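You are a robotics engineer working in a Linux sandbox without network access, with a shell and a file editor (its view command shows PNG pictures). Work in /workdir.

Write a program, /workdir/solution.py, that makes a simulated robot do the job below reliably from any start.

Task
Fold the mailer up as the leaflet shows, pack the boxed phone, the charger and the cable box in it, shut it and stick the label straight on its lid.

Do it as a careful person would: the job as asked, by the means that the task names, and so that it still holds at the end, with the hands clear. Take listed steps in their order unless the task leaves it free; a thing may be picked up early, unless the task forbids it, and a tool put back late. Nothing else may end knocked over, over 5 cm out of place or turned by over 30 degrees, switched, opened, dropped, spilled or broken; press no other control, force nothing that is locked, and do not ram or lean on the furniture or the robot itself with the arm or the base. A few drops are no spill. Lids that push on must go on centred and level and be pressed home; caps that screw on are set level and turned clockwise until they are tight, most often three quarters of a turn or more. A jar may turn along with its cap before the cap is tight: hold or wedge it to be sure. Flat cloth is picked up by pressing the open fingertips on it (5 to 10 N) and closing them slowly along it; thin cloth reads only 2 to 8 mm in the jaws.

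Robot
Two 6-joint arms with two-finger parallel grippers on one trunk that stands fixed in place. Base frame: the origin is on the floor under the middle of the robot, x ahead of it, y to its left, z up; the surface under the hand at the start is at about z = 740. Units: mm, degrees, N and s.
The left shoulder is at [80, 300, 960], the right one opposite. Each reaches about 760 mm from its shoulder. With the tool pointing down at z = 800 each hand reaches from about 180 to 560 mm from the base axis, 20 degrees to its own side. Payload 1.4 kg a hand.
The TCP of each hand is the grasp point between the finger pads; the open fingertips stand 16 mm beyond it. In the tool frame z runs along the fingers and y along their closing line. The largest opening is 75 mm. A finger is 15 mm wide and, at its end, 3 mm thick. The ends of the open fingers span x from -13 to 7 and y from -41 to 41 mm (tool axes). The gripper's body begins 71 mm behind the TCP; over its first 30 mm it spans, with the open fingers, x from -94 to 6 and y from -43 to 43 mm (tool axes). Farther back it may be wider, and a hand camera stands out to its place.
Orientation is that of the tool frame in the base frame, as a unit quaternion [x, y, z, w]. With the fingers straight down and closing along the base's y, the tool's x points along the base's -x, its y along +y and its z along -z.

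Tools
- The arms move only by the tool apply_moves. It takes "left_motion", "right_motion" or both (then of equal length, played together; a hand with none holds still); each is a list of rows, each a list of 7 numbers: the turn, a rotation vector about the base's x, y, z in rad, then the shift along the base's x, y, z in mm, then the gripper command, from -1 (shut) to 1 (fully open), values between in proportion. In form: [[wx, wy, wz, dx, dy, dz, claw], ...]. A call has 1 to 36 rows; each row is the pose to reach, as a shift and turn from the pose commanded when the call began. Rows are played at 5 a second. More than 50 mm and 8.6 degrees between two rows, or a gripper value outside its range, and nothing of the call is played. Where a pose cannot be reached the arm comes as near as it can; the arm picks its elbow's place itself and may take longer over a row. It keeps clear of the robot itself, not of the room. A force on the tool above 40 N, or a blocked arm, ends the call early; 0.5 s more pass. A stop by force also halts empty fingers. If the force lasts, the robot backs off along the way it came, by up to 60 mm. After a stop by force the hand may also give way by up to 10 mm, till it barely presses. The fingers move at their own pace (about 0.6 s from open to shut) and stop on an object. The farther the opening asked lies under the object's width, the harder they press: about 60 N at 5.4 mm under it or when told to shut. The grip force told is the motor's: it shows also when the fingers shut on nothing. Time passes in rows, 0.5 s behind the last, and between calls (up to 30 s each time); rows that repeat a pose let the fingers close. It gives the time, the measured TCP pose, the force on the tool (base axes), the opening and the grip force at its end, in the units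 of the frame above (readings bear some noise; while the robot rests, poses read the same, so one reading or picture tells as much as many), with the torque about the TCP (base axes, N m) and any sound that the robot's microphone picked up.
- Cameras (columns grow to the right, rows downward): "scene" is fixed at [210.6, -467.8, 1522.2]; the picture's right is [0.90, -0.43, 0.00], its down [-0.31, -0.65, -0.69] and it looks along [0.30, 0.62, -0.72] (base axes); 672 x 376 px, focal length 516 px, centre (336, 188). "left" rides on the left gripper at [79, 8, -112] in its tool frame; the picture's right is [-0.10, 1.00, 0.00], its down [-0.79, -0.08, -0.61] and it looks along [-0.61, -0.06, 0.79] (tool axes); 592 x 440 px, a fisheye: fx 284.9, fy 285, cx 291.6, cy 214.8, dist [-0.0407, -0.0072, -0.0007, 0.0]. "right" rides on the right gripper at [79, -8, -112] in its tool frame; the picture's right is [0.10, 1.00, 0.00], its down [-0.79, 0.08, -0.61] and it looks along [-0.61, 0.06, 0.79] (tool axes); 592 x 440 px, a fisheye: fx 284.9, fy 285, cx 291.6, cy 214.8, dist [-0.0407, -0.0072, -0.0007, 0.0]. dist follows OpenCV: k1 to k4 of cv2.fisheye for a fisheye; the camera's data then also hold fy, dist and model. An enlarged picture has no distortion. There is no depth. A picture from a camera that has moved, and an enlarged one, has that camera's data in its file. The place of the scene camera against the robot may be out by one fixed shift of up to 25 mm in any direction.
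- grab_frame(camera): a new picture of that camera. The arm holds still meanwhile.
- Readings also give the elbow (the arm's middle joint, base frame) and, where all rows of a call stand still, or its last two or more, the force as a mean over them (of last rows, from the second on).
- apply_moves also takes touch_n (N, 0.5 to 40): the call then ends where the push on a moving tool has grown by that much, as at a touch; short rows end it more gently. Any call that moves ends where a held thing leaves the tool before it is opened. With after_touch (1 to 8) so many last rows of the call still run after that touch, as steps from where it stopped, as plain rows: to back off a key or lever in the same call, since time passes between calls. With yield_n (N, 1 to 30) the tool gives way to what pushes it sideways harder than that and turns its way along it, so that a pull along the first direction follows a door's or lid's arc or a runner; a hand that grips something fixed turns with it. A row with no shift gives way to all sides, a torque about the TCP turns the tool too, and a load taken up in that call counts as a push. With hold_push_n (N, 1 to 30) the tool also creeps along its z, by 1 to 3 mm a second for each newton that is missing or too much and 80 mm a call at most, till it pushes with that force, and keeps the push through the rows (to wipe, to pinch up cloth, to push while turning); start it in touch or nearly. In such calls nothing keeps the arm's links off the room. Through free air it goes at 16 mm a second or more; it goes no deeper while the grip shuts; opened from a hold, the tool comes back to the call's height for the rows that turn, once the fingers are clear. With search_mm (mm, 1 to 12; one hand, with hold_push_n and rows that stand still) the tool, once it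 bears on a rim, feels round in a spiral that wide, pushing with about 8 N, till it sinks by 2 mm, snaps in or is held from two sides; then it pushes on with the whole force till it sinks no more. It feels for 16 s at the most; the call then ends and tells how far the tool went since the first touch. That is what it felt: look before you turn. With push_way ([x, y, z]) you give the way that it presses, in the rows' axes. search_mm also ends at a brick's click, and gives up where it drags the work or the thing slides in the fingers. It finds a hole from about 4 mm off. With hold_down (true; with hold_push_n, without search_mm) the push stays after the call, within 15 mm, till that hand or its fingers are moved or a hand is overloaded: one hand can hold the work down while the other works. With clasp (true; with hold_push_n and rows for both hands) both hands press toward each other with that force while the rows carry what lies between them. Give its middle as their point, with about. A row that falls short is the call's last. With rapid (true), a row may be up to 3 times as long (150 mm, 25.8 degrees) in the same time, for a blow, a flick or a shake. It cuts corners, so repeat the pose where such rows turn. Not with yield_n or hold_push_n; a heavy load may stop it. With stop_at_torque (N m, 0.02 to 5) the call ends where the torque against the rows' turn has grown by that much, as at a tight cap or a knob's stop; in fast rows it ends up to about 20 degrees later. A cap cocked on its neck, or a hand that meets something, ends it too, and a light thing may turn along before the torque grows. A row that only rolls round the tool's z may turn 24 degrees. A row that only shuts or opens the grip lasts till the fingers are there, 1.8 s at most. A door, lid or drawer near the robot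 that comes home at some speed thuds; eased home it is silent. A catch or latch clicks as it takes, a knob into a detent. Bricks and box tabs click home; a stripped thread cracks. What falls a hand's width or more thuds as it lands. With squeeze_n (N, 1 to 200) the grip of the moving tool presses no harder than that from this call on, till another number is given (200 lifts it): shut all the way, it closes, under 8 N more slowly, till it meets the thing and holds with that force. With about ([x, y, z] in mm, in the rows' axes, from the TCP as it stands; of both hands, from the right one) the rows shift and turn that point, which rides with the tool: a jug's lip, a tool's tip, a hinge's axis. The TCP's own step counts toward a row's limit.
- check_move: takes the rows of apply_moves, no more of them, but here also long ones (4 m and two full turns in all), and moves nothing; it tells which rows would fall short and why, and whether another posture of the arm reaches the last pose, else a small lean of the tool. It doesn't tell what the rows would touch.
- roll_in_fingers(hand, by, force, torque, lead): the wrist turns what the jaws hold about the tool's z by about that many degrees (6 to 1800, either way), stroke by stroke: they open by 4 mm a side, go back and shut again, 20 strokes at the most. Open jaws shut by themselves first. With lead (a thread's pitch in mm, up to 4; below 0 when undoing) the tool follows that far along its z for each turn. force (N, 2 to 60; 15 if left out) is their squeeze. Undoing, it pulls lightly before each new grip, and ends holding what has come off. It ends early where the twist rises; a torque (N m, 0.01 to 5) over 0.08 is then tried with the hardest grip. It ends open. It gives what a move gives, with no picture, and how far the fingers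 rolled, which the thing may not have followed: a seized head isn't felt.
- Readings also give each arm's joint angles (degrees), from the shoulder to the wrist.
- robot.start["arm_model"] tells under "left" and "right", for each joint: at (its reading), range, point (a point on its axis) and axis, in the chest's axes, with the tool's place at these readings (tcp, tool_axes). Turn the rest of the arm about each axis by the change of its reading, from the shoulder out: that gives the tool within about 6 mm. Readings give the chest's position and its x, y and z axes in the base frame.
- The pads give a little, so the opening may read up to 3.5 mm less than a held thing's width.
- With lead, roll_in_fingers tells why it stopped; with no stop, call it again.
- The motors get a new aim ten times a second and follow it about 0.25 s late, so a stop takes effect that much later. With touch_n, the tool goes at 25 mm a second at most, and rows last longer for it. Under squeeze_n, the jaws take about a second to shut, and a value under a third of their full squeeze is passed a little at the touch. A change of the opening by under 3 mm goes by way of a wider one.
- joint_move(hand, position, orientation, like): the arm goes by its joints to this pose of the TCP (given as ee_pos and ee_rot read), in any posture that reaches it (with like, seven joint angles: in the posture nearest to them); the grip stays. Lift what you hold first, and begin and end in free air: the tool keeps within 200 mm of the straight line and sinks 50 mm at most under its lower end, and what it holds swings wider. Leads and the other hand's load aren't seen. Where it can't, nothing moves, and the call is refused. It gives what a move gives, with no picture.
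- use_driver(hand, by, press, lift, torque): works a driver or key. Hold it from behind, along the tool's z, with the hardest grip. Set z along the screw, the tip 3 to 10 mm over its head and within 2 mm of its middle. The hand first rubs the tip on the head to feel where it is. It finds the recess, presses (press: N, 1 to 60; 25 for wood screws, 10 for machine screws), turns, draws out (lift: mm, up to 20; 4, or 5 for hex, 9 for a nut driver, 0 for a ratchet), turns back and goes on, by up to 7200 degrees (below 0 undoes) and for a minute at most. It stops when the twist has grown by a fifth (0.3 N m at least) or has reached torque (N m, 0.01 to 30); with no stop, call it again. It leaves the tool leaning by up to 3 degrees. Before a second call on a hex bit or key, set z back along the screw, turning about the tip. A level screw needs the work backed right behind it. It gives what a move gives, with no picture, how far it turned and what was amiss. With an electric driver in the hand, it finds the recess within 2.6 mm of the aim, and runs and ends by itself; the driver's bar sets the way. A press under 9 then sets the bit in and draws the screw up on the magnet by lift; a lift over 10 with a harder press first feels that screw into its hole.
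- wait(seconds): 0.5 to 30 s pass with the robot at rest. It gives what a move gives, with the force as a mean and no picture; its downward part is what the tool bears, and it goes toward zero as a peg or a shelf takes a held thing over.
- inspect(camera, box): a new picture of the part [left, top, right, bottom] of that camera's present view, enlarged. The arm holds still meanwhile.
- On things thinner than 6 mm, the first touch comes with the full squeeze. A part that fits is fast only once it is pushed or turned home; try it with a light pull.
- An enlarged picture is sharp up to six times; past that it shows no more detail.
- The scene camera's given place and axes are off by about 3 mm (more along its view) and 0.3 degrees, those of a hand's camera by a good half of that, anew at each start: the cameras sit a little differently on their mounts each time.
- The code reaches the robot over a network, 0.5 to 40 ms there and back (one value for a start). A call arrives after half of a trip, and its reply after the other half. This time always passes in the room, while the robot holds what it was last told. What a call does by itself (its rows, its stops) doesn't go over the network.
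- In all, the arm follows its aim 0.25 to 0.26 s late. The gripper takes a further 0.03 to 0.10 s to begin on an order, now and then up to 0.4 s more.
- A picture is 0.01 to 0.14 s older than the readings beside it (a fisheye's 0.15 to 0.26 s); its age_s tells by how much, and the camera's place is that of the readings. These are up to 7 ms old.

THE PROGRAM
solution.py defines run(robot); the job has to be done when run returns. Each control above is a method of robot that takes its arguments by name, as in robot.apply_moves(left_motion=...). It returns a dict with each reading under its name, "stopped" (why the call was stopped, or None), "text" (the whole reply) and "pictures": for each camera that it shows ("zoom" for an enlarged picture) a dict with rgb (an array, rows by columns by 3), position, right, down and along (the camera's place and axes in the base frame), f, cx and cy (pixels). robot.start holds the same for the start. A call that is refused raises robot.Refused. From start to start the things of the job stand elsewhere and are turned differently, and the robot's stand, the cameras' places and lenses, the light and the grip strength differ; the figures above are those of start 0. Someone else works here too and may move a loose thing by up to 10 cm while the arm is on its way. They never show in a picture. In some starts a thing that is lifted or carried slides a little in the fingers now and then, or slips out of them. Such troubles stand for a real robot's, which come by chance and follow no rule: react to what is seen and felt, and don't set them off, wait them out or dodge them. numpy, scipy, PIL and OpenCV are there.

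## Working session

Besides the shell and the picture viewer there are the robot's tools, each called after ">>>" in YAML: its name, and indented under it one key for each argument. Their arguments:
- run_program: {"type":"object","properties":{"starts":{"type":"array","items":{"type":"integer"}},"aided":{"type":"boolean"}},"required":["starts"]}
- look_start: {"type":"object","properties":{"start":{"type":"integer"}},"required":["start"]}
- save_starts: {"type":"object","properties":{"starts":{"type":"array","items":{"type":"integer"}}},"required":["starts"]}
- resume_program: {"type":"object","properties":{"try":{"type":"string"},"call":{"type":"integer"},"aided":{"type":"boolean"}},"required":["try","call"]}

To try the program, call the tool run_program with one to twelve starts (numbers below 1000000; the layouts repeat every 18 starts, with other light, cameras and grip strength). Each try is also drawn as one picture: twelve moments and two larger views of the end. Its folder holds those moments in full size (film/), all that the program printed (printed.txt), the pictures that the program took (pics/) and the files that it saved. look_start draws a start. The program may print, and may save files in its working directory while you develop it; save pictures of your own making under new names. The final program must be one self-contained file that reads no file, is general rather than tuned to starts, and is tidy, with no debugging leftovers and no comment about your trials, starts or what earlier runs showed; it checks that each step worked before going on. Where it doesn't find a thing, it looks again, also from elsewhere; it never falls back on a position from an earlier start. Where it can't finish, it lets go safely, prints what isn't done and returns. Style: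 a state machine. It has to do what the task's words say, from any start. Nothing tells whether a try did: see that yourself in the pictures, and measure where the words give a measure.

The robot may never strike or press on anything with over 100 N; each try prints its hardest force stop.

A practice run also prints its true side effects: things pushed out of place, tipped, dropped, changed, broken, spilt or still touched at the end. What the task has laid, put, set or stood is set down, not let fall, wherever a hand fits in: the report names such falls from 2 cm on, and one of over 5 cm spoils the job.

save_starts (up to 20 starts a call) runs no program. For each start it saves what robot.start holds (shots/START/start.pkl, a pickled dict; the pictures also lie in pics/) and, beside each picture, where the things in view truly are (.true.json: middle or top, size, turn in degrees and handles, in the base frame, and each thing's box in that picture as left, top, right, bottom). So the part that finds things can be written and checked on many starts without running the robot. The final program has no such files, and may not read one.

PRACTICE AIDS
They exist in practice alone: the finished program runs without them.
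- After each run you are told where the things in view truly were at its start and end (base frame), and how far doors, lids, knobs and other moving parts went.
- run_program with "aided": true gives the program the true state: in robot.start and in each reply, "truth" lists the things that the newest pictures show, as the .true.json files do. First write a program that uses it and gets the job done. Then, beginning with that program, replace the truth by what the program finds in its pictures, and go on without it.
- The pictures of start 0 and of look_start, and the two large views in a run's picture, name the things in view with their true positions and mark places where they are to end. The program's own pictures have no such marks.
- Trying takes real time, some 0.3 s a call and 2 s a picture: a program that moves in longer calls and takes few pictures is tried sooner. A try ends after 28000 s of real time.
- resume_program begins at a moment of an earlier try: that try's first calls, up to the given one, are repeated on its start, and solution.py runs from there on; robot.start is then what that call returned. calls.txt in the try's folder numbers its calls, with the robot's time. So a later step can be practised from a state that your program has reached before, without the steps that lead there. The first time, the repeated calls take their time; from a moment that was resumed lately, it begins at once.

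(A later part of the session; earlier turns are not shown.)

```bash
cd /workdir && cat src/g_fold.py
```

```text
# ---------------------------------------------------------------- handgrips

END_HAND = {"L": "left", "R": "right"}              # the hand that works at each end of the mailer


def leaning(first, a, second, b):
    """Direction from fingertips to wrist, a and b degrees off the upright toward two level directions."""
    return unit(UP + first * np.tan(np.radians(a)) + second * np.tan(np.radians(b)))


def on_toe(p, R, y=0.0):
    """Tool pose that puts the lower corner of a finger's end at p; y is that finger's place on the closing line."""
    return tip_at(p + UP * 1.7 * abs(R[2, 1]) * (y == 0), R, vec(1 - 5.5 * np.clip(R[2, 0] / 0.15, -1, 1), y, 16))


def sunk(stop, press):
    """The stop a little under the surface that it lies on, so that the joints' friction is taken up downward."""
    return Stop(pose(stop.T[:3, 3] - 3 * UP, stop.T[:3, :3]), stop.grip, press, torque=stop.torque)


def crease_rest(fold):
    """The angle that a crease springs back to once it has been held at a fold for some seconds."""
    return max(0.63 * (fold - 11), 0)


def crease_fold(rest):
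    return rest / 0.63 + 11


def crease_moment(name, rest, angle):
    """What it takes, in N mm, to bend a crease from its rest: it is soft up to its former fold, and yields from there.
    Folded far over, a wall bears on the side panels with its ears."""
    poly, panel = PANELS[name]["poly"], PANELS[name]
    at_crease = poly[np.abs((poly - panel["hinge"][:2]) @ panel["out"][:2]) < 0.5]
    strength = 1.15 if name.startswith(("top", "inner")) else 1.9
    moment = strength * np.ptp(at_crease @ panel["axis"][:2]) * np.clip((angle - rest) / max(crease_fold(rest) - rest, 17), 0, 1)
    return moment + (name in ("front", "back")) * np.clip(30 * (angle - 132), 0, 500)


class Way:
    """A rated way for one hand. build() gives its stops for the mailer's newest known place."""

    def __init__(self, hand, build, stops, posture, cost):
        self.hand, self.build, self.stops, self.posture, self.cost = hand, build, stops, posture, cost
        self.told = self.held = None
        self.lets_go = False                                # whether the other hand stops holding at its last stop

    def part(self, first, last):
        """The same way with only some of its stops to be kept clear."""
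        pick = slice(first, last)
        way = Way(self.hand, self.build, self.stops[pick], Posture(self.posture.arm, self.posture.q[pick], self.posture.opening[pick, 0]), self.cost)
        way.lets_go = last is not None and self.stops[last - 1].press.any()
        return way


class Hands:
    """Plans ways for the hands, and lets one of them hold the mailer down while the other works."""

    HOLD_FORCE = 18.0

    def __init__(self, rig):
        self.rig, self.world = rig, rig.world
        self.holding = self.holding_press = None

    def tip(self, hand):
        return apply(self.world.tool(hand), TIP)

    def best_way(self, build, bounds, hands=HANDS, beside=None, count=60):
        """The best way, of either hand and either roll, that build(flip, *x) -> (cost, stops) gives within bounds.
        beside(way) tells what it costs to take it together with a way of the other hand."""
        found, clouds = [], {}
        for hand, flip in itertools.product(hands, (1, -1)):
            def cost(x, hand=hand, flip=flip):
                own, stops = build(flip, *x)
                rated, posture = self.rig.rate(hand, stops, clouds)
                way = Way(hand, lambda: build(flip, *x)[1], stops, posture, own + rated)
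                return way.cost + (beside(way) if beside else 0), way
            known = self.rig.known[build.__qualname__, len(bounds), hand, flip]
            found.append(search(cost, bounds, self.rig.rng, count, min([item[0] for item in found], default=np.inf), known[-8:]))
            if found[-1][0] < PROHIBITIVE:
                known.append(found[-1][2])
        return min(found, key=lambda item: item[0])[1]

    def crowding(self, work, hold):
        """Cost of a way of work taken while the other hand stays at the end of its way."""
        if max(work.cost, hold.cost) >= PROHIBITIVE:
            return 2 * PROHIBITIVE
        work.told = work.told or self.rig.commanded(work.hand, work.stops)
        hold.held = hold.held or (Posture(self.rig.arms[hold.hand], hold.posture.q[-1], 0), self.rig.commanded(hold.hand, hold.stops[-1:]))
        cost = shortfall(work.posture.from_arm(hold.held[0]), 4, 20) + shortfall(work.told.from_arm(hold.held[1]), 12, 35)
        if work.lets_go:
            leaving = self.rig.commanded(hold.hand, [shifted(hold.stops[-1], 0), hold.stops[0]])
            cost += shortfall(leaving.from_arm(self.rig.commanded(work.hand, work.stops[-1:])), 15, 40)
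        if hold.stops[-1].touch[0] != "base":
            return cost
        M = inverse(self.world.mailer)
        at, force = apply(M, [apply(stop.T, TIP) for stop in work.stops]), np.array([M[:3, :3] @ stop.press for stop in work.stops])
        foot, down = apply(M, apply(hold.stops[-1].T, TIP)), self.HOLD_FORCE - force[:, 2]
        moment = cross(at - foot, force)
        pressure = foot[:2] + moment[:, [1, 0]] * (1, -1) / down[:, None]
        return cost + shortfall((125, 57) - np.abs(pressure), -8, 15) + shortfall(32 - np.abs(moment[:, 2]) / down, -8, 20)

    def hold_way(self, work):
        """The best way to press shut fingers on the base while the other hand takes a way of work."""
        shapes = list({tuple(stop.shape.items()): stop.shape for stop in work.stops}.values())
        under = ("base",) + tuple(name for name in ("outerL", "outerR") if self.world.angles[name] < 6 and name not in shapes[-1])
        span = [(108 if name in under else 80) * s for name, s in (("outerL", -1), ("outerR", 1))]

        def build(flip, u, v, a, b, roll):
            M = self.world.mailer
            T = on_toe(apply(M, (u, v, HALF_CARD)), axes(-leaning(M[:3, 0], a, M[:3, 1], b), flip * polar(roll)))
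            down = [Stop(T, press=-self.HOLD_FORCE * UP, shape=shape, touch=under) for shape in shapes]
            return (a * a + b * b) / 2500 + 3 * (82 < abs(u) < 97), [shifted(shifted(down[0], 8 * UP), 70)] + down
        return self.best_way(build, [span, (-45, 45), (-48, 48), (-40, 40), (-90, 90)], [OTHER[work.hand]],
                             lambda way: self.crowding(work, way), 120)

    def two_handed(self, build, bounds, hands=HANDS, held=(0, None), holder=None):
        """The best pair of a way of work and a way to hold the mailer during the held ones of its stops, with their cost.
        holder(work) finds the latter; it presses on the base unless another is given."""
        pairs = []
        for work in sorted((self.best_way(build, bounds, [hand]) for hand in hands), key=lambda way: way.cost):
            for _ in range(3):
                if work.cost >= min([PROHIBITIVE] + [pair[0] - 2 for pair in pairs]):
                    break
                hold = (holder or self.hold_way)(work.part(*held))
                pairs.append((work.cost + hold.cost + self.crowding(work.part(*held), hold), work, hold))
                if pairs[-1][0] > work.cost + 5:
                    work = self.best_way(build, bounds, [work.hand], lambda way: self.crowding(way.part(*held), hold))
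                    pairs.append((work.cost + hold.cost + self.crowding(work.part(*held), hold), work, hold))
                if pairs[-1][0] < 12:
                    return min(pairs, key=lambda pair: pair[0])
        return min(pairs, key=lambda pair: pair[0], default=(PROHIBITIVE, None, None))

    def land(self, hand, stop, settle=False):
        """Set the fingertips down gently at a stop, then take up its press."""
        self.rig.go(hand, [shifted(stop, 5.5 * UP)], 45)
        if settle:
            self.rig.settle(hand, 1.2, 3)
        self.rig.go(hand, [shifted(stop, -3 * UP), sunk(stop, stop.press)], 10)

    def hold(self, way):
        above, down = way.build()[:2]
        self.rig.go(way.hand, [shifted(down, 16 * UP)], 100)
        self.land(way.hand, down)
        self.grasped(way.hand)

    def grasped(self, hand):
        """From now on this hand holds the mailer, with the press that it has."""
        self.holding, self.holding_press = hand, self.rig.here(hand).press
        self.rig.busy.add(hand)

    def pinch(self, way):
        """Take hold of the mailer by a wall."""
        above, round_it, shut = way.build()[:3]
        self.rig.go(way.hand, [round_it], 80)
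        self.rig.follow({way.hand: [shifted(shut, 0)]}, 5)
        if not 1 < self.rig.arms[way.hand].opening < 6:
            raise Trouble("the fingers have missed the mailer")
        self.rig.go(way.hand, [shut], 20)
        self.grasped(way.hand)
        for name, angle in shut.shape.items():
            self.world.expect(name, angle, 2)

    def release(self):
        if self.holding:
            down = self.rig.here(self.holding)
            off = shifted(down, 0, 30) if self.rig.arms[self.holding].opening > 1 else shifted(down, 8 * UP)
            self.rig.go(self.holding, [shifted(down, 0), off], 90, 0)
            self.rig.withdraw(self.holding, 70)
        self.rig.busy.discard(self.holding)
        self.holding = None

    def braced(self, hand, stops, speed):
        """Take the working hand through its stops; the holding hand pushes back against its sideways press."""
        rows = {hand: self.rig.densify(hand, stops, speed)}
        if self.holding:
            down = self.rig.here(self.holding)
            rows[self.holding] = [Stop(down.T, 0, self.holding_press - (0.75, 0.75, 0) * row.press) for row in rows[hand]]
        self.rig.follow(rows)

    def drive(self, hand, stops, speed=50.0):
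        """Take the working hand through its stops. The press grows and falls with the fingertip's lag, a side force keeps
        the fingertip from straying, and the hand goes on only when both errors are small. Returns the last stop reached."""
        share, aside, k = 0.6, np.zeros(3), 0
        for _ in range(len(stops) + 10):
            stop, way = stops[k], unit(stops[k].press)
            aside -= way * (aside @ way)
            self.braced(hand, [Stop(stop.T, stop.grip, share * stop.press + aside)], speed)
            miss = apply(stop.T, TIP) - self.tip(hand)
            lag, planned = miss @ way, max(np.linalg.norm(stop.press), 1.5)
            astray = np.linalg.norm(miss - lag * way)
            if k == len(stops) - 1 and lag < 3 and astray < 12:
                return stop
            if lag > 25 or astray > 30:
                break
            share = np.clip(share + 0.7 * lag * (self.rig.force_for(hand, way) @ way) / planned, 0.3, min(3, 22 / planned))
            aside += self.rig.force_for(hand, unit(miss - lag * way) * max(astray - 3.5, 0))
            aside *= planned / max(np.linalg.norm(aside) * 1.7, planned)
            k = min(k + (lag < 5 and astray < 12), len(stops) - 1)
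        return stops[max(k - 1, 0)]

    def steer(self, hand, stops, most, speed=45.0):
        """Take a hand through its stops against forces that are not well known: what it misses each by is turned into
        more press, up to most newtons. Returns how far it stays from the last."""
        extra = np.zeros(3)
        for stop in stops:
            for _ in range(4):
                self.rig.go(hand, [Stop(stop.T, stop.grip, stop.press + extra, torque=stop.torque)], speed)
                miss = apply(stop.T, TIP) - self.tip(hand)
                extra += 0.7 * self.rig.force_for(hand, miss)
                extra *= most / max(np.linalg.norm(extra), most)
                if np.linalg.norm(miss) < 4:
                    break
        return np.linalg.norm(miss)

    def pause(self, seconds):
        self.rig.take(self.rig.robot.wait(seconds=seconds))


class Folder(Hands):
    """The handgrips that fold the mailer's panels."""

    def prise_way(self, name, places, length, slack, tilt):
        """A way to raise a panel that lies on the table with one open gripper: one fingertip stands behind the crease,
        the other squeezes against a cut edge, length from it, and the hand tilts. places are ranges along the crease."""
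        world, panel = self.world, PANELS[name]

        def build(flip, side, f, lean):
            frames, rest = world.frames(), max(world.angles[name], 0)
            F, (low, high) = frames[panel["parent"]], places[min(int(side), len(places) - 1)]
            out, axis = F[:3, :3] @ panel["out"], F[:3, :3] @ panel["axis"]
            reach = length * polar(rest)[0] + HALF_CARD * polar(rest)[1]
            behind = min(10.0, 75 - slack - reach)
            span = behind + reach
            foot = apply(F, panel["hinge"] + np.abs(panel["axis"]) * (low + (high - low) * f) - behind * panel["out"]) + HALF_CARD * UP
            touch = tuple(NAMES[k] for k in panel["carries"]) + (panel["parent"], "base", "outerL", "outerR")

            def stop(angle, width, grip, down, moment):
                R = turn(axis * (angle - 2.5)) @ axes(-leaning(axis, lean, out, 0), flip * out)
                T = on_toe(foot, R, -flip * (width / 2 + 1))
                torque = cross(foot - apply(T, TIP), -down * UP) + axis * moment
                return Stop(T, grip, -down * UP, {name: rest + angle * span / reach}, touch, torque)
            landing = stop(0, span + slack, span + slack, 18, -250)
            tilted = [stop(a, span, span, 24, 1.2 * crease_moment(name, rest, rest + 1.15 * a)) for a in np.linspace(0, tilt, 5)]
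            return (lean / 14) ** 2, [shifted(landing, 22 * UP), landing] + tilted
        return self.best_way(build, [(0, len(places)), (0, 1), (-25, 25)], count=30)

    def prise(self, way, name, seconds):
        """The fingers close only so far that the standing one cannot slide over the crease.
        Where they meet no edge, they land again a little farther in."""
        rig, hand = self.rig, way.hand
        stops = way.build()
        least, squeeze = stops[-1].grip - 14, 15 if name == "front" else 12
        inward = unit((stops[-1].T[:3, 3] - stops[2].T[:3, 3]) * (1, 1, 0))
        for step in (0, 5, 10):
            landing, *tilted = [Stop(shifted(stop, step * inward).T, stop.grip, stop.press, torque=stop.torque) for stop in stops[1:]]
            tilted = [Stop(stop.T, least, stop.press, torque=stop.torque) for stop in tilted]
            self.land(hand, landing, settle=True)
            rig.follow({hand: [Stop(rig.here(hand).T, least, landing.press, torque=landing.torque)]}, 6, squeeze_n=squeeze)
            if rig.arms[hand].squeeze > 3:
                break
            rig.go(hand, [shifted(landing, 6 * UP, least)], 40)
        rig.go(hand, tilted, 22)
        self.pause(seconds)
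        rig.go(hand, tilted[-2:1:-1], 40)
        rig.follow({hand: [shifted(tilted[2], 0, landing.grip)]}, 3, squeeze_n=200)
        rig.go(hand, [shifted(tilted[2], 25, landing.grip)], 70)

    def push_plan(self, name, on, edge, last, overlap, flex=None, drag=0.0, preload=0.0):
        """What folds the crease name to the angle last with shut fingers, which reach behind an edge of the panel on.
        flex gives the angles by which the creases between the two give way meanwhile. With drag, the fingers
        draw the panel down by so many millimetres beyond a right angle; preload presses them on an edge that they lift by friction."""
        world, ends = self.world, (vec(*edge[0], 0), vec(*edge[1], 0))
        across = cross(UP, unit(ends[1] - ends[0]))
        across *= np.sign((PANELS[on]["poly"].mean(0) - edge[0]) @ across[:2])

        def build(flip, f, a, b, roll):
            rest = world.angles[name]
            angles = np.linspace(rest, last, int((last - rest) / 14) + 2)
            moments = np.array([crease_moment(name, rest, angle) for angle in angles])
            shapes = [{name: angle, **{k: world.angles[k] + give * moment / moments[-1] for k, give in (flex or {}).items()}}
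                      for angle, moment in zip(angles, moments)]
            F = np.array([world.frames(**shape)[on] for shape in shapes])
            at, inward, normal = F[:, :3, :3] @ (ends[0] + (ends[1] - ends[0]) * f) + F[:, :3, 3], F[:, :3, :3] @ across, F[:, :3, 2]
            ahead = unit((inward[0] + normal[0]) * (1, 1, 0))
            R = axes(-leaning(-ahead, a, cross(UP, ahead), b), flip * yaw_turn(roll) @ ahead)
            facing, deep = normal @ R[:, 2], inward @ R[:, 2]
            along = units(R[:, 2] - np.maximum(facing, 0)[:, None] * (normal - inward))
            contact = units(normal * np.where(facing < 0, deep, 1)[:, None] - inward * np.minimum(facing, 0)[:, None])
            riding = np.clip((0.95 - (contact * normal).sum(1)) / 0.3, 0, 1)
            room = np.clip((at[:, 2] - world.table - 5) / np.maximum(-along[:, 2], 0.01), 1.0, overlap)
            p = at + along * (room + (room[0] - room) * riding)[:, None]
            p, shift = self.bearing(F, on, p, R, -contact)
            way = units(contact + normal * 0.8 + inward * 0.4 * (1 - riding)[:, None])
            centre, axis = hinge_line(world.frames(), name)
            force = way * (moments / np.maximum(cross(p - centre, way) @ axis, 20))[:, None]
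            sinking = drag * np.clip((angles - 80) / (last - 80), 0, 1)[:, None] * UP
            p, force = p - sinking, force - sinking / 6 + preload * riding[:, None] * contact
            lowest = world.table + 2 + np.abs(R[2, :2]) @ (6, 2)
            stops = [Stop(tip_at(np.maximum(tip, (-np.inf, -np.inf, lowest)), R), 0, press, shape, (on,)) for tip, press, shape in zip(p, force, shapes)]
            ready = shifted(stops[0], -10 * unit(contact[0] * (1, 1, 0)))
            cost = ((shift / 10) ** 2).mean() + bool(flex) * (max(22 - a, 0) / 7) ** 2
            cost += shortfall((along * inward).sum(1), 0.3, 0.7) + shortfall((contact * normal).sum(1), 0.2, 0.6)
            return cost + shortfall(p[:, 2] - world.table, 2, 4) + 10 * bool(drag) * shortfall(p[-1, 2] - world.table, 8, 13), [shifted(ready, 35), ready] + stops
        return build, [(0, 1), (-55, 62), (-55, 55), (-90, 90)]

    @staticmethod
    def bearing(F, name, p, R, away):
        """Fingertip places, moved from p along away, at which the gripper just touches a panel; how far they moved."""
        P = (CARD_POINTS[name] @ F[:, :3, :3].transpose(0, 2, 1) + (F[:, :3, 3] - p)[:, None]) @ R + TIP
        step, shift = (away @ R)[:, None], np.full(len(p), 50.0)
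        for _ in range(5):
            shift = np.maximum(shift - gripper_distance(P - step * shift[:, None, None], 0).min(1) + HALF_CARD, 3)
        return p + away * shift[:, None], shift

    def push(self, way, name, seconds):
        rig, hand = self.rig, way.hand
        above, ready, *stops = way.build()
        rig.go(hand, [ready, shifted(stops[0], 0)], 60)
        reached = self.drive(hand, stops[not stops[0].press.any():])
        self.pause(seconds)
        rest = max(crease_rest(reached.shape[name]), self.world.angles[name])
        back = [reached] + [stop for stop in stops[::-1] if rest + 8 < stop.shape[name] < reached.shape[name]]
        self.braced(hand, [shifted(stop, 0) for stop in back] + [shifted(back[-1], 55)], 70)
        self.world.expect(name, rest, 8)

    def ear_way(self, name, hold, end=None):
        """A way to fold an ear in, or to set the back wall upright by its edge at an end, while the other hand holds."""
        end = end or name[-1]
        s = SIGN[end]
        if name == "back":
            plans = [(((93 * s, 90), (93 * s, 108)), 93, 14)]
        elif name.startswith("back"):
            plans = [(((146.3 * s, 72), (146.3 * s, 90)), 142, 16, None, 8)]
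        else:
            plans = [(((146.3 * s, -72), (146.3 * s, -95)), 143, 16), (((128 * s, -108), (138 * s, -108)), 143, 22)]
        ways = [self.best_way(*self.push_plan(name, name, *plan), [END_HAND[end]], lambda way: self.crowding(way, hold), 120) for plan in plans]
        for way in ways:
            way.cost += self.crowding(way, hold)
        return min(ways, key=lambda way: way.cost)

    def on_lid(self, flip, u, lean, **shape):
        """The tool's pose when it reaches over the tuck flap, as deep as its lean allows, and pinches the lid."""
        F = self.world.frames(**shape)["lid"]
        v = 287 - polar(abs(lean)) @ (87, -6, 0)
        return F @ tip_at(vec(u, v, 0), axes((np.tan(np.radians(lean)), -1, 0), flip * UP))

    def crimp_plan(self, last):
        """What folds the half raised back wall to the angle last: the hand draws the lid upright, pinches it from above
        and pushes it down, so that the wall folds under it and the lid is left leaning back, out of the way."""
        world = self.world

        def build(flip, u, reaching, lean):
            rest, back = world.angles["back"], world.mailer[:3, 1]

            def stop(wall, lid, slant=None, grip=0):
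                shape = {"back": wall, "lid": lid}
                T, frames = self.on_lid(flip, u, lean, **shape), world.frames(**shape)
                if slant is None:
                    return Stop(T, grip, shape=shape, touch=("lid", "flap"))
                (crease, axis), foot, way = hinge_line(frames, "lid"), hinge_line(frames, "back")[0], slant * back - UP
                bent = np.clip(18 * lid, -320, 320)
                moment = crease_moment("back", rest, wall) - bent
                force, arm = (1.05 if wall == last else 0.7) * way * moment / (cross(crease - foot, way) @ axis), crease - apply(T, TIP)
                return Stop(T, grip, force, shape, ("lid", "flap"), axis * bent + cross(arm - axis * (arm @ axis), force))

            def fork(behind, below, **shape):
                edge = apply(world.frames(**shape)["flap"], (u, 280, 0))
                return Stop(tip_at(edge - back * behind + R[:, 2] * below, R), 75, shape=shape, touch=("lid", "flap"))
            R = self.on_lid(flip, u, reaching, back=90, lid=0)[:3, :3]
            upright = max(rest, 85)
            stops = [stop(*step) for step in ((98, 0, -1), (112, -8, -0.3), (128, -20, -0.1), (141, -33, 0), (last, 108 - last, 0.12))]
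            left = {"back": crease_rest(last - 4), "lid": -crease_rest(41), "flap": 9, "back earL": -12, "back earR": -12}
            taking = [fork(20, -18), fork(20, 35), stop(upright, 90 - upright, grip=46)]
            leaving = [stop(left["back"] + 5, -12), fork(-8, 35, **left), fork(-8, -18, **left)]
            return (u / 50) ** 2 + (reaching / 30) ** 2 + (lean / 12) ** 2, taking + stops + leaving
        return build, [(-55, 55), (-35, 35), (-25, 25)]

    def crimp(self, way, seconds):
        rig, hand = self.rig, way.hand
        above, fork, taken, *stops, upright, loose, clear = way.build()
        rig.go(hand, [fork], 90)
        self.steer(hand, [taken], 6, 70)
        self.steer(hand, [shifted(taken, 0, 16)], 6)
        rig.follow({hand: [Stop(taken.T, 0, rig.here(hand).press)]}, 4)
        if self.tip(hand)[2] > apply(self.world.frames(**taken.shape)["flap"], PANELS["flap"]["hinge"])[2] - 8:
            raise Trouble("the fingers do not reach the lid")
        self.braced(hand, stops[:2], 45)
        self.release()
        rig.make_room(hand, stops)
        rig.go(hand, stops[2:], 40)
        self.pause(seconds)
        rig.go(hand, [Stop(stop.T, 0, stop.press / 3, torque=stop.torque / 3) for stop in stops[-2:0:-1]] + [upright], 60)
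        rig.go(hand, [shifted(upright, 0, 24), loose, clear], 110)
        for name, angle in clear.shape.items():
            self.world.expect(name, angle, 8)

    # Rolling a side over: the leading fingertip's u and height, the opening, the share of the hand's outward lean,
    # the press outward and down, and the three creases. The fingertip presses close to the top of the wall for a while,
    # so that the top crease is folded well before the inner one gives way.
    ROLL = [(228, 32, 0, 1, 0, 0, (14, 0, 0)), (188, 28, 0, 1, 0, 0, (26, 0, 0)), (174, 67, 0, 1, -0.6, -0.5, (42, 0, 0)),
            (148, 89, 0, 0.95, -0.6, -0.3, (60, 0, 0)), (122, 100, 0, 0.8, -0.6, 0, (77, 0, 0)), (98, 102, 0, 0.65, -0.8, 0, (90, 0, 0)),
            (80, 98, 10, 0.55, -0.9, 0.8, (90, 25, 0)), (64, 87, 42, 0.5, -0.4, 1.5, (90, 52, 0)), (60, 74, 56, 0.6, 0, 2.5, (90, 66, 0)),
            (70, 68, 37, 0.6, -0.5, 4, (90, 72, 0)), (77, 63, 25, 0.56, -0.5, 7, (90, 82, 5)), (77, 56, 25, 0.56, 0, 9, (90, 95, 10)),
            (76, 45, 24, 0.3, 0.8, 7, (90, 95, 40)), (72, 29, 29, 0, 1, 3.5, (90, 92, 60)), (69, 16, 33, 0, 0.4, 1.5, (90, 90, 66)),
            (78, 17, 22, 0, 0, 0, (90, 90, 76)), (88, 21, 10, 0, 0, 0, (90, 90, 90))]
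    # The same for a side that stands half open: the outer finger sets the outer wall upright first.
    ROLL_ON = [(114, 88, 62, 1, 0, 0, (50, 50, 65)), (78, 90, 62, 1, -1.2, 0, (64, 50, 65)), (58, 88, 62, 1, -1.8, 0, (88, 50, 65)),
               (56, 66, 50, 0.45, -1.8, 0, (90, 50, 65)), (57, 44, 46, 0, -1, 1, (90, 55, 65)), (62, 29, 41, 0, 0, 2, (90, 70, 68))]

    def roll_plan(self, end):
        """What rolls a side over the ears: one finger pushes it up from below and takes the inner wall round and down,
        while the other comes down outside the outer wall, till the two pinch the double wall."""
        s, names = SIGN[end], ("outer" + end, "top" + end, "inner" + end)
        touch = names + ("front ear" + end, "back ear" + end)
        steps = self.ROLL if self.world.angles[names[0]] < 25 else self.ROLL_ON + self.ROLL[-3:]

        def build(flip, v, forward, outward):
            M = self.world.mailer
            out, stops = s * M[:3, 0], []
            for u, height, grip, lean, across, down, angles in steps:
                R = axes(-leaning(-M[:3, 1], forward * (0.3 + 0.7 * lean), out, outward * lean), flip * out)
                T = tip_at(apply(M, (s * u, v, height)), R, vec(1, -flip * grip / 2, 16))
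                stops.append(Stop(T, grip, across * out - down * UP, dict(zip(names, angles)), touch))
            done = shifted(stops[-1], 0, 36)
            cost = ((v + 5) / 25) ** 2 + ((forward - 10) / 20) ** 2 + ((outward - 46) / 6) ** 2
            return cost, [shifted(stops[0], 60)] + stops + [done, shifted(done, 70)]
        return build, [(-30, 10), (-10, 30), (36, 54)]

    def tilted(self, stop, end, angle):
        """A stop of the hand that pinches the mailer, when it has tipped the end up by an angle."""
        M = self.world.mailer
        D = twist([*(-SIGN[end] * angle * M[:3, 1]), 0, 0, 0], apply(M, (-SIGN[end] * 97, 0, -HALF_CARD)))
        return Stop(D @ stop.T, 0, -2 * UP, stop.shape, NAMES)

    def pinch_plan(self, end):
        """What holds the mailer by its front wall, well away from one end, and can tip that end up."""
        s = SIGN[end]

        def build(flip, u, lean):
            shape = {"front": 87}
            F, tip = self.world.frames()["front"], vec(-s * u, -88, 0)
            L = tip_at(tip, axes((s * np.tan(np.radians(lean)), 1, 0), flip * UP))
            round_it = Stop(F @ L, 54, touch=("front",))
            shut = Stop(self.world.frames(**shape)["front"] @ L, 0, -10 * UP, shape, ("front",))
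            return ((lean - 20) / 25) ** 2 + ((u - 40) / 25) ** 2, [shifted(round_it, 60), round_it, shut, self.tilted(shut, end, 14), shut]
        return build, [(20, 70), (0, 45)]

    def roll(self, way, end):
        rig, hand, holder = self.rig, way.hand, self.holding
        above, *stops, loose, clear = way.build()
        held, rig.heard = rig.here(holder), ""
        if self.world.angles["outer" + end] < 25:
            rig.go(holder, [self.tilted(held, end, angle) for angle in (0, 14)], 60)
            rig.go(hand, stops[:2], 80)
            rig.go(holder, [self.tilted(held, end, 0), held], 50)
            stops = stops[2:]
        for stop in stops[:-1]:
            self.braced(hand, [stop], 50)
            if stop.press[2] < -8:
                self.pause(3)
        locked = self.lock(hand, stops[-1])
        rig.follow({hand: [loose]}, 3, squeeze_n=200)
        rig.go(hand, [clear], 90)
        for name, angle in zip(loose.shape, (70, 60, 80)):
            self.world.expect(name, angle, 8)
        return locked

    def lock(self, hand, stop):
        """Pinch a rolled side and drag its inner wall down till the tabs click. The pinch has to be just so light
        that the outer finger slides. Returns whether they did."""
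        rig, arm, squeeze = self.rig, self.rig.arms[hand], 26.0
        for _ in range(3):
            rig.follow({hand: [shifted(stop, 0, 0)]}, 6, squeeze_n=squeeze)
            if "click" in rig.heard or not 6 < arm.opening < 13:
                break
            before = self.tip(hand)[2]
            rig.go(hand, [Stop(stop.T, 0, -33 * UP)], 20, 3)
            squeeze += 4 if before - self.tip(hand)[2] > 7 else -5
            rig.go(hand, [shifted(stop, 0, 0)], 20)
            if "click" in rig.heard:
                break
            rig.follow({hand: [shifted(stop, 0, 12), shifted(stop, 2, 12)]}, 2)
        return "click" in rig.heard

    def seat_way(self, end):
        """A way to press on a side whose tabs have only just caught, with the end of the fingers across its inner edge."""
        s = SIGN[end]

        def build(flip, v, inward, forward):
            M = self.world.mailer
            T = on_toe(apply(M, (s * 84.5, v, 62)), axes(-leaning(-s * M[:3, 0], inward, -M[:3, 1], forward), flip * M[:3, 1]))
            down = Stop(T, 0, -28 * UP, touch=[name + end for name in ("outer", "top", "inner", "front ear", "back ear")])
            return ((inward - 12) / 6) ** 2 + (forward / 20) ** 2 + (v / 25) ** 2, [shifted(down, 45), down]
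        return self.best_way(build, [(-35, 10), (5, 22), (-10, 20)], HANDS, None, 30)

    def seat(self, way):
        rig, (above, down) = self.rig, way.build()
        rig.heard = ""
        self.land(way.hand, down, settle=True)
        self.pause(1)
        rig.go(way.hand, [shifted(down, 0), above], 80)
        return "click" in rig.heard
```

```bash
cd /workdir && cat src/i_shut.py && cat src/h_pack.py
```

```text
# ---------------------------------------------------------------- shutting

class Closer(Folder):
    """The handgrips that fold the lid's wings and flap and shut the mailer."""

    def clamp_plan(self, bend=None):
        """What holds the open lid by its flap. With bend, it goes on to fold the flap so far, the lid leaning back."""
        world = self.world

        def build(flip, u, lean):
            def stop(lid, flap, grip=0):
                shape = {"lid": lid, "flap": flap}
                frames = world.frames(**shape)
                T = frames["flap"] @ tip_at(vec(u, 246, 0), axes((np.tan(np.radians(lean)), -1, 0), flip * UP))
                (crease, axis), moment = hinge_line(frames, "flap"), crease_moment("flap", 0, flap)
                force, arm = frames["lid"][:3, :3] @ vec(0, -6, -moment / 100), crease - apply(T, TIP)
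                return Stop(T, grip, force, shape, ("lid", "flap"), axis * moment + cross(arm - axis * (arm @ axis), force))
            shut = stop(-12, 102 - world.angles["back"])
            round_it = Stop(shut.T, 70, touch=shut.touch)
            stops = [shifted(round_it, 55), round_it, shut]
            if bend:
                loose = stop(-15, crease_rest(bend) + 4)
                loose = Stop(loose.T, 30, shape=loose.shape, touch=loose.touch)
                stops += [stop(*step) for step in ((-20, 40), (-25, 62), (-25, 84), (-25, bend))] + [loose, shifted(loose, 60)]
            return (u / 40) ** 2 + (lean / 30) ** 2, stops
        return build, [(-45, 45), (-42, 42)]

    def bend(self, way, seconds):
        rig, hand = self.rig, way.hand
        *stops, loose, clear = way.build()[3:]
        rig.make_room(hand, stops)
        rig.go(hand, stops, 60)
        self.pause(seconds)
        rig.go(hand, [shifted(stops[-2], 0), shifted(loose, 0, 0), loose, clear], 90)
        rig.busy.discard(hand)
        self.holding = None
        for name, angle in loose.shape.items():
            self.world.expect(name, angle, 8)

    def wing_plan(self, end):
        s = SIGN[end]
        return self.push_plan("wing" + end, "wing" + end, ((134.8 * s, 170), (134.8 * s, 198)), 143, 16)

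    # Tucking in: the angle of the lid from the table behind, the flap's, the hand's lean toward the front, the fingertip's
    # v on the flap, the press down and toward the back.
    TUCK = [(90, 70, 0, 259, 2, 0), (107, 78, 0, 259, 2.5, 0), (122, 90, 0, 259, 3, 0.8), (133, 106, 5, 259, 3, 2), (143, 119, 19, 259, 3, 2.6),
            (152, 121, 28, 259, 3, 2.6), (160, 116, 30, 259, 3.5, 2.2), (165, 108, 17, 251, 4, 1.5)]

    def tucking(self):
        """The steps of tucking in. A lid that is far forward already no longer resists; there the flap is bent first."""
        lid, flap = self.world.angles["back"] + self.world.angles["lid"], self.world.angles["flap"]
        first = [(lid, flap, 0, 259, 0.5 * (lid < 105), 0)]
        if lid < 105:
            return first + self.TUCK
        bending = [(lid + 2, 80, 0, 259, 0, 2.5), (lid + 3, 98, 10, 259, 0, 4), (lid + 4, 114, 19, 259, 0.5, 4)]
        return 3 * first + bending + [(*step[:4], step[4] * (step[0] - lid) / (175 - lid), step[5]) for step in self.TUCK if step[0] > lid + 8]

    def tuck_plan(self):
        """What shuts the lid: one fingertip draws it down by the flap till the other comes to lie on it; the two bend
        the flap between them and guide it in behind the front wall, and the second presses the lid home."""
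        world = self.world

        def build(flip, u, high, low):
            M, wall, stops = world.mailer, world.angles["back"], []

            def orientation(lid, lean):
                aside = np.interp(lid, (95, 135), (high, low))
                return turn(M[:3, 0] * lean) @ axes(-leaning(M[:3, 0], aside, UP, 0), flip * M[:3, 1])

            def stop(lid, flap, lean, v, down, back):
                shape = {"back": max(wall, 88), "lid": lid - max(wall, 88), "flap": flap} if stops else {}
                frames, R = world.frames(**shape), orientation(lid, lean)
                p, normal = apply(frames["flap"], (u, v, -HALF_CARD)), frames["lid"][:3, 2]
                grip = (apply(frames["lid"], (u, 200, -HALF_CARD)) - p) @ normal / (flip * R[:, 1] @ normal) if lid > 120 else 44
                return Stop(on_toe(p, R, -flip * grip / 2), grip, back * M[:3, 1] - down * UP, shape, ("lid", "flap", "front"))

            def on_lid(lid, flap, v, force):
                shape = {"back": 90, "lid": lid - 90, "flap": flap}
                T = on_toe(apply(world.frames(**shape)["lid"], (u, v, -HALF_CARD)), orientation(lid, 0), flip * 30)
                return Stop(T, 60, -force * UP, shape, ("lid", "flap", "front"))
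            for step in self.tucking():
                stops.append(stop(*step))
            stops += [on_lid(170, 97, 192, 4), on_lid(176, 92, 200, 5), on_lid(181, 90, 205, 8)]
            return (u / 30) ** 2 + (high / 40) ** 2 + (low / 15) ** 2, [shifted(stops[0], 45), shifted(stops[0], 10)] + stops + [shifted(stops[-1], 70)]
        return build, [(-30, 30), (-45, 45), (-35, 35)]

    def backstop_way(self, work):
        """A way to stand shut fingers on the table behind the mailer, in line with the push of a way of work."""
        M = self.world.mailer
        line, shape = apply(inverse(M), apply(work.stops[-6].T, TIP))[0], work.stops[0].shape

        def build(flip, u, aside, behind, roll):
            M = self.world.mailer
            R = axes(-leaning(M[:3, 0], aside, M[:3, 1], behind), flip * polar(roll))
            down = Stop(on_toe(apply(M, (line + u, 61, -HALF_CARD)), R), 0, -self.HOLD_FORCE * UP, shape, ("back", "base"))
            low = apply(inverse(M) @ down.T, GRIPPER_AT[:16])
            cost = shortfall((low[TIPS:, 1] - 0.06 * low[TIPS:, 2]).min() - low[:TIPS, 1].min(), -2, 2)
            down.T[:3, 3] += M[:3, 1] * (55 - low[:TIPS, 1].min())
            behind_it = shifted(down, 17 * M[:3, 1] + 8 * UP)
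            return cost + (u / 12) ** 2, [shifted(behind_it, 70), behind_it, down]
        return self.best_way(build, [(-20, 20), (-58, 58), (0, 35), (-90, 90)], [OTHER[work.hand]],
                             lambda way: self.crowding(work, way), 120)

    def back_up(self, way):
        above, behind, down = way.build()
        self.rig.travel(way.hand, [above, behind, down])
        self.rig.go(way.hand, [behind], 90)
        self.land(way.hand, down)
        self.grasped(way.hand)

    def draw_lid(self, way):
        """Draw the lid forward and keep it there, which leaves room behind the mailer."""
        above, ready, *stops = way.build()[:5]
        self.rig.go(way.hand, [ready, shifted(stops[0], 0)] + stops[1:], 60)
        for name, angle in stops[-1].shape.items():
            self.world.expect(name, angle, 8)
        self.rig.busy.add(way.hand)

    def tuck(self, way):
        rig, hand = self.rig, way.hand
        *stops, clear = way.build()[5:]
        self.steer(hand, stops[:-3], 8)
        rig.go(hand, stops[-3:], 40)
        self.pause(6)
        rig.go(hand, [shifted(stops[-1], 0), shifted(stops[-1], 15 * UP)], 20)
        rig.go(hand, [clear], 90)
        rig.busy.discard(hand)
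        for name, angle in clear.shape.items():
            self.world.expect(name, angle, 4)

# ---------------------------------------------------------------- packing

# Where each of the goods is to lie in the mailer, long side along u: the phone on the floor, the others on the phone.
BERTHS = {"phone": (0, 4), "charger": (-49, 4), "cable box": (28, 4)}


def outline_of(G, half):
    """Points round the middle of a box."""
    return apply(G, vec(*itertools.product((-1, -0.5, 0, 0.5, 1), (-1, -0.5, 0, 0.5, 1), (0,))) * half)


class Packer(Hands):
    """The handgrips that put the goods into the mailer."""

    def berth(self, name):
        """The middle of a good's place."""
        M, place = self.world.mailer, vec(*BERTHS[name], HALF_CARD + HALF_SIZE[name][2])
        if name != "phone":
            place += np.clip(apply(inverse(M), self.rig.boxes["phone"][0][:3, 3]) - (0, 4, -10), (-5, -16, 20), (5, 16, 20))
        if name == "cable box":
            place[0] = (apply(inverse(M), outline_of(*self.rig.boxes["charger"]))[:, 0].max() + 80) / 2
        return apply(M, place)

    def inside(self, name):
        return self.world.footing(self.rig.boxes[name][0][:3, 3], {}) > self.world.table

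    def lies_well(self, name, packed):
        """Whether a good lies in the mailer, clear of the wings and the flap, and leaves room for those to come."""
        G, half = self.rig.boxes[name]
        P = apply(inverse(self.world.mailer), outline_of(G, half))
        room = (np.abs(P[:, :2] - (0, 2)) < (85, 53)).all()
        apart = all(box_distance(apply(inverse(self.rig.boxes[other][0]), outline_of(G, half - 2)), 0, HALF_SIZE[other] - 2).min() > 0 for other in packed)
        return room and apart and (len(packed) == 2 or np.linalg.norm((G[:3, 3] - self.berth(name))[:2]) < 16)

    def packing_way(self, name, placing=True):
        """A way to pick a good up by its sides and, unless placing is off, to set it in its berth."""
        size, planned = 2 * HALF_SIZE[name], self.rig.boxes[name]
        spare, under = (22, ("base", *GOODS)) if self.inside(name) else (34, (name,))

        def build(flip, lean, about):
            G = self.rig.boxes.get(name, planned)[0]
            P = pose(self.berth(name), self.world.mailer[:3, :3] @ yaw_turn(90 if about > 0 else -90))
            R = axes(-leaning(vec(0, 1, 0), lean, UP, 0), (flip, 0, 0))
            L = on_toe(vec(0, -6 * np.tan(np.radians(lean)), 5 - size[2] / 2), R)
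            held = next((inverse(arm.load[0]) for arm in self.rig.arms.values() if arm.load), L)
            wide, loose = min(size[0] + spare, 75), size[0] + 9
            take, put = Stop(G @ L, wide, touch=under), Stop(P @ held, size[0], touch=("base", *GOODS))
            stops = [shifted(take, 60 * UP), take, shifted(take, 85 * UP, size[0]), shifted(put, 70 * UP), put, shifted(put, 0, loose), shifted(put, 70 * UP, loose)]
            return (lean / 20) ** 2, stops if placing else stops[:3]
        return self.best_way(build, [(-50, 50), (-1, 1)], count=40)

    def fetching_way(self, name):
        """A way to draw a good to where it is easier to pick up, by shut fingers pressed on its top."""
        rig = self.rig
        card = card_cloud(self.world.frames())[::5, :2]

        def build(flip, direction, length, aside, tilt, roll):
            G, half = rig.boxes[name]
            shoulder = min((arm.foot for arm in rig.arms.values()), key=lambda foot: np.linalg.norm(foot - G[:3, 3]))
            inward = heading(shoulder - G[:3, 3])
            way, R = polar(inward + direction), yaw_turn(inward + aside) @ turn((0, tilt, 0)) @ axes(-UP, flip * polar(roll))
            down = Stop(on_toe(G[:3, 3] + half[2] * UP, R), 0, -7 * UP, touch=(name,))
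            stops = [Stop(shifted(down, f * length * way).T, 0, 3 * way - 7 * UP, touch=(name,)) for f in (0.5, 1)]
            P = G[:3, 3] + np.outer(np.linspace(0.25, 1, 6), length * way)
            gaps = [np.linalg.norm(P[:, None, :2] - card, axis=-1).min(1)] + [on_map(layer, P[None])[0] for _, layer in rig.clutter]
            gaps = np.min(gaps + [box_distance(apply(inverse(B), P), 0, h) for other, (B, h) in rig.boxes.items() if other != name], 0) - half[1]
            far = np.linalg.norm((P[-1] - shoulder)[:2])
            cost = 12 * ramp(gaps.min(), 10, -30) + 8 * ramp(gaps[-1], 55, 0) + 12 * ramp(far, 460, 600) + 12 * ramp(far, 340, 250) + length / 100
            cost += 10 * ramp(P[-1, 1] - G[1, 3], 0, 40) + (tilt / 50) ** 2 + (direction / 40) ** 2
            return cost, [shifted(down, 45 * UP), down, *stops, shifted(stops[-1], 45 * UP)]
        return self.best_way(build, [(-70, 70), (60, 240), (-40, 40), (0, 68), (-90, 90)], count=80)

    def fetch(self, way, name):
        rig, hand = self.rig, way.hand
        above, down, *stops, clear = way.build()
        rig.go(hand, [shifted(down, 14 * UP)], 80)
        self.land(hand, down, settle=True)
        rig.go(hand, [sunk(stop, stop.press) for stop in stops], 55, 2)
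        rig.go(hand, [shifted(stops[-1], 0), clear], 50)
        G, half = rig.boxes[name]
        rig.boxes[name] = pose(G[:3, 3] + stops[-1].T[:3, 3] - down.T[:3, 3], G[:3, :3]), half

    def take(self, way, name):
        rig, hand, arm = self.rig, way.hand, self.rig.arms[way.hand]
        above, take, lifted = way.build()[:3]
        G, half = rig.boxes[name]
        rig.go(hand, [shifted(take, (2 * half[2] + 4) * UP)], 110)
        rig.settle(hand, 2, 2)
        rig.go(hand, [take], 45)
        rig.settle(hand, 2, 1)
        rig.follow({hand: [shifted(take, 0, 0)]}, 5, squeeze_n=200)
        if not 2 * half[0] - 6 < arm.opening < min(2 * half[1] + 2, 2 * half[0] + 10):
            raise Trouble(f"the fingers have missed the {name}")
        arm.load = inverse(take.T) @ pose((take.T[2, 3] - self.world.tool(hand)[2, 3]) * UP) @ G, half, name
        del rig.boxes[name]
        rig.go(hand, [shifted(lifted, 0, 0)], 110)

    def unload(self, hand):
        """What a hand has carried now lies where the hand is."""
        arm = self.rig.arms[hand]
        (held, half, name), arm.load = arm.load, None
        G = self.world.tool(hand) @ held
        self.rig.boxes[name] = standing(place_of(G), self.world.footing(G[:3, 3], self.rig.boxes) + half[2]), half

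    def put(self, way):
        """Lower the good into its berth. Where it comes to bear on something too early, it is tried a little to the sides."""
        rig, hand, arm = self.rig, way.hand, self.rig.arms[way.hand]
        put, loose, clear = way.build()[4:]
        for along, across in ((0, 0), (7, 0), (-7, 0), (0, 8), (0, -8)):
            aside = self.world.mailer[:3, :3] @ (along, across, 0)
            rig.go(hand, [shifted(put, aside + 45 * UP, 0)], 80)
            rig.settle(hand, 1.5, 2)
            rig.go(hand, [shifted(put, aside + 6 * UP, 0)], 45)
            if self.world.tool(hand)[2, 3] < put.T[2, 3] + 14:
                break
        rig.go(hand, [shifted(put, aside - 2 * UP, 0)], 15)
        self.unload(hand)
        rig.follow({hand: [shifted(loose, aside - 2 * UP, arm.opening + 10)]}, 3)
        rig.go(hand, [shifted(clear, aside, arm.grip)], 110)

    def set_down(self, hand):
        """Lower what a hand holds straight down and let it go; it may have slipped out before."""
        rig, arm = self.rig, self.rig.arms[hand]
        now, (held, half, _) = Stop(self.world.tool(hand)), arm.load
        if arm.opening > half[0]:
            drop = apply(now.T @ held, CORNERS * half)[:, 2].min() - self.world.footing((now.T @ held)[:3, 3], rig.boxes)
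            with contextlib.suppress(Trouble):
                for left in np.linspace(drop, -2, max(int(drop / 20), 0) + 2)[1:]:
                    rig.go(hand, [shifted(now, (left - drop) * UP)], 40)
                    if self.world.tool(hand)[2, 3] > now.T[2, 3] + left - drop + 12:
                        break
        self.unload(hand)
        rig.go(hand, [Stop(self.world.tool(hand), min(arm.opening + 12, 75))], 80, 2)
        rig.withdraw(hand, 70)
```

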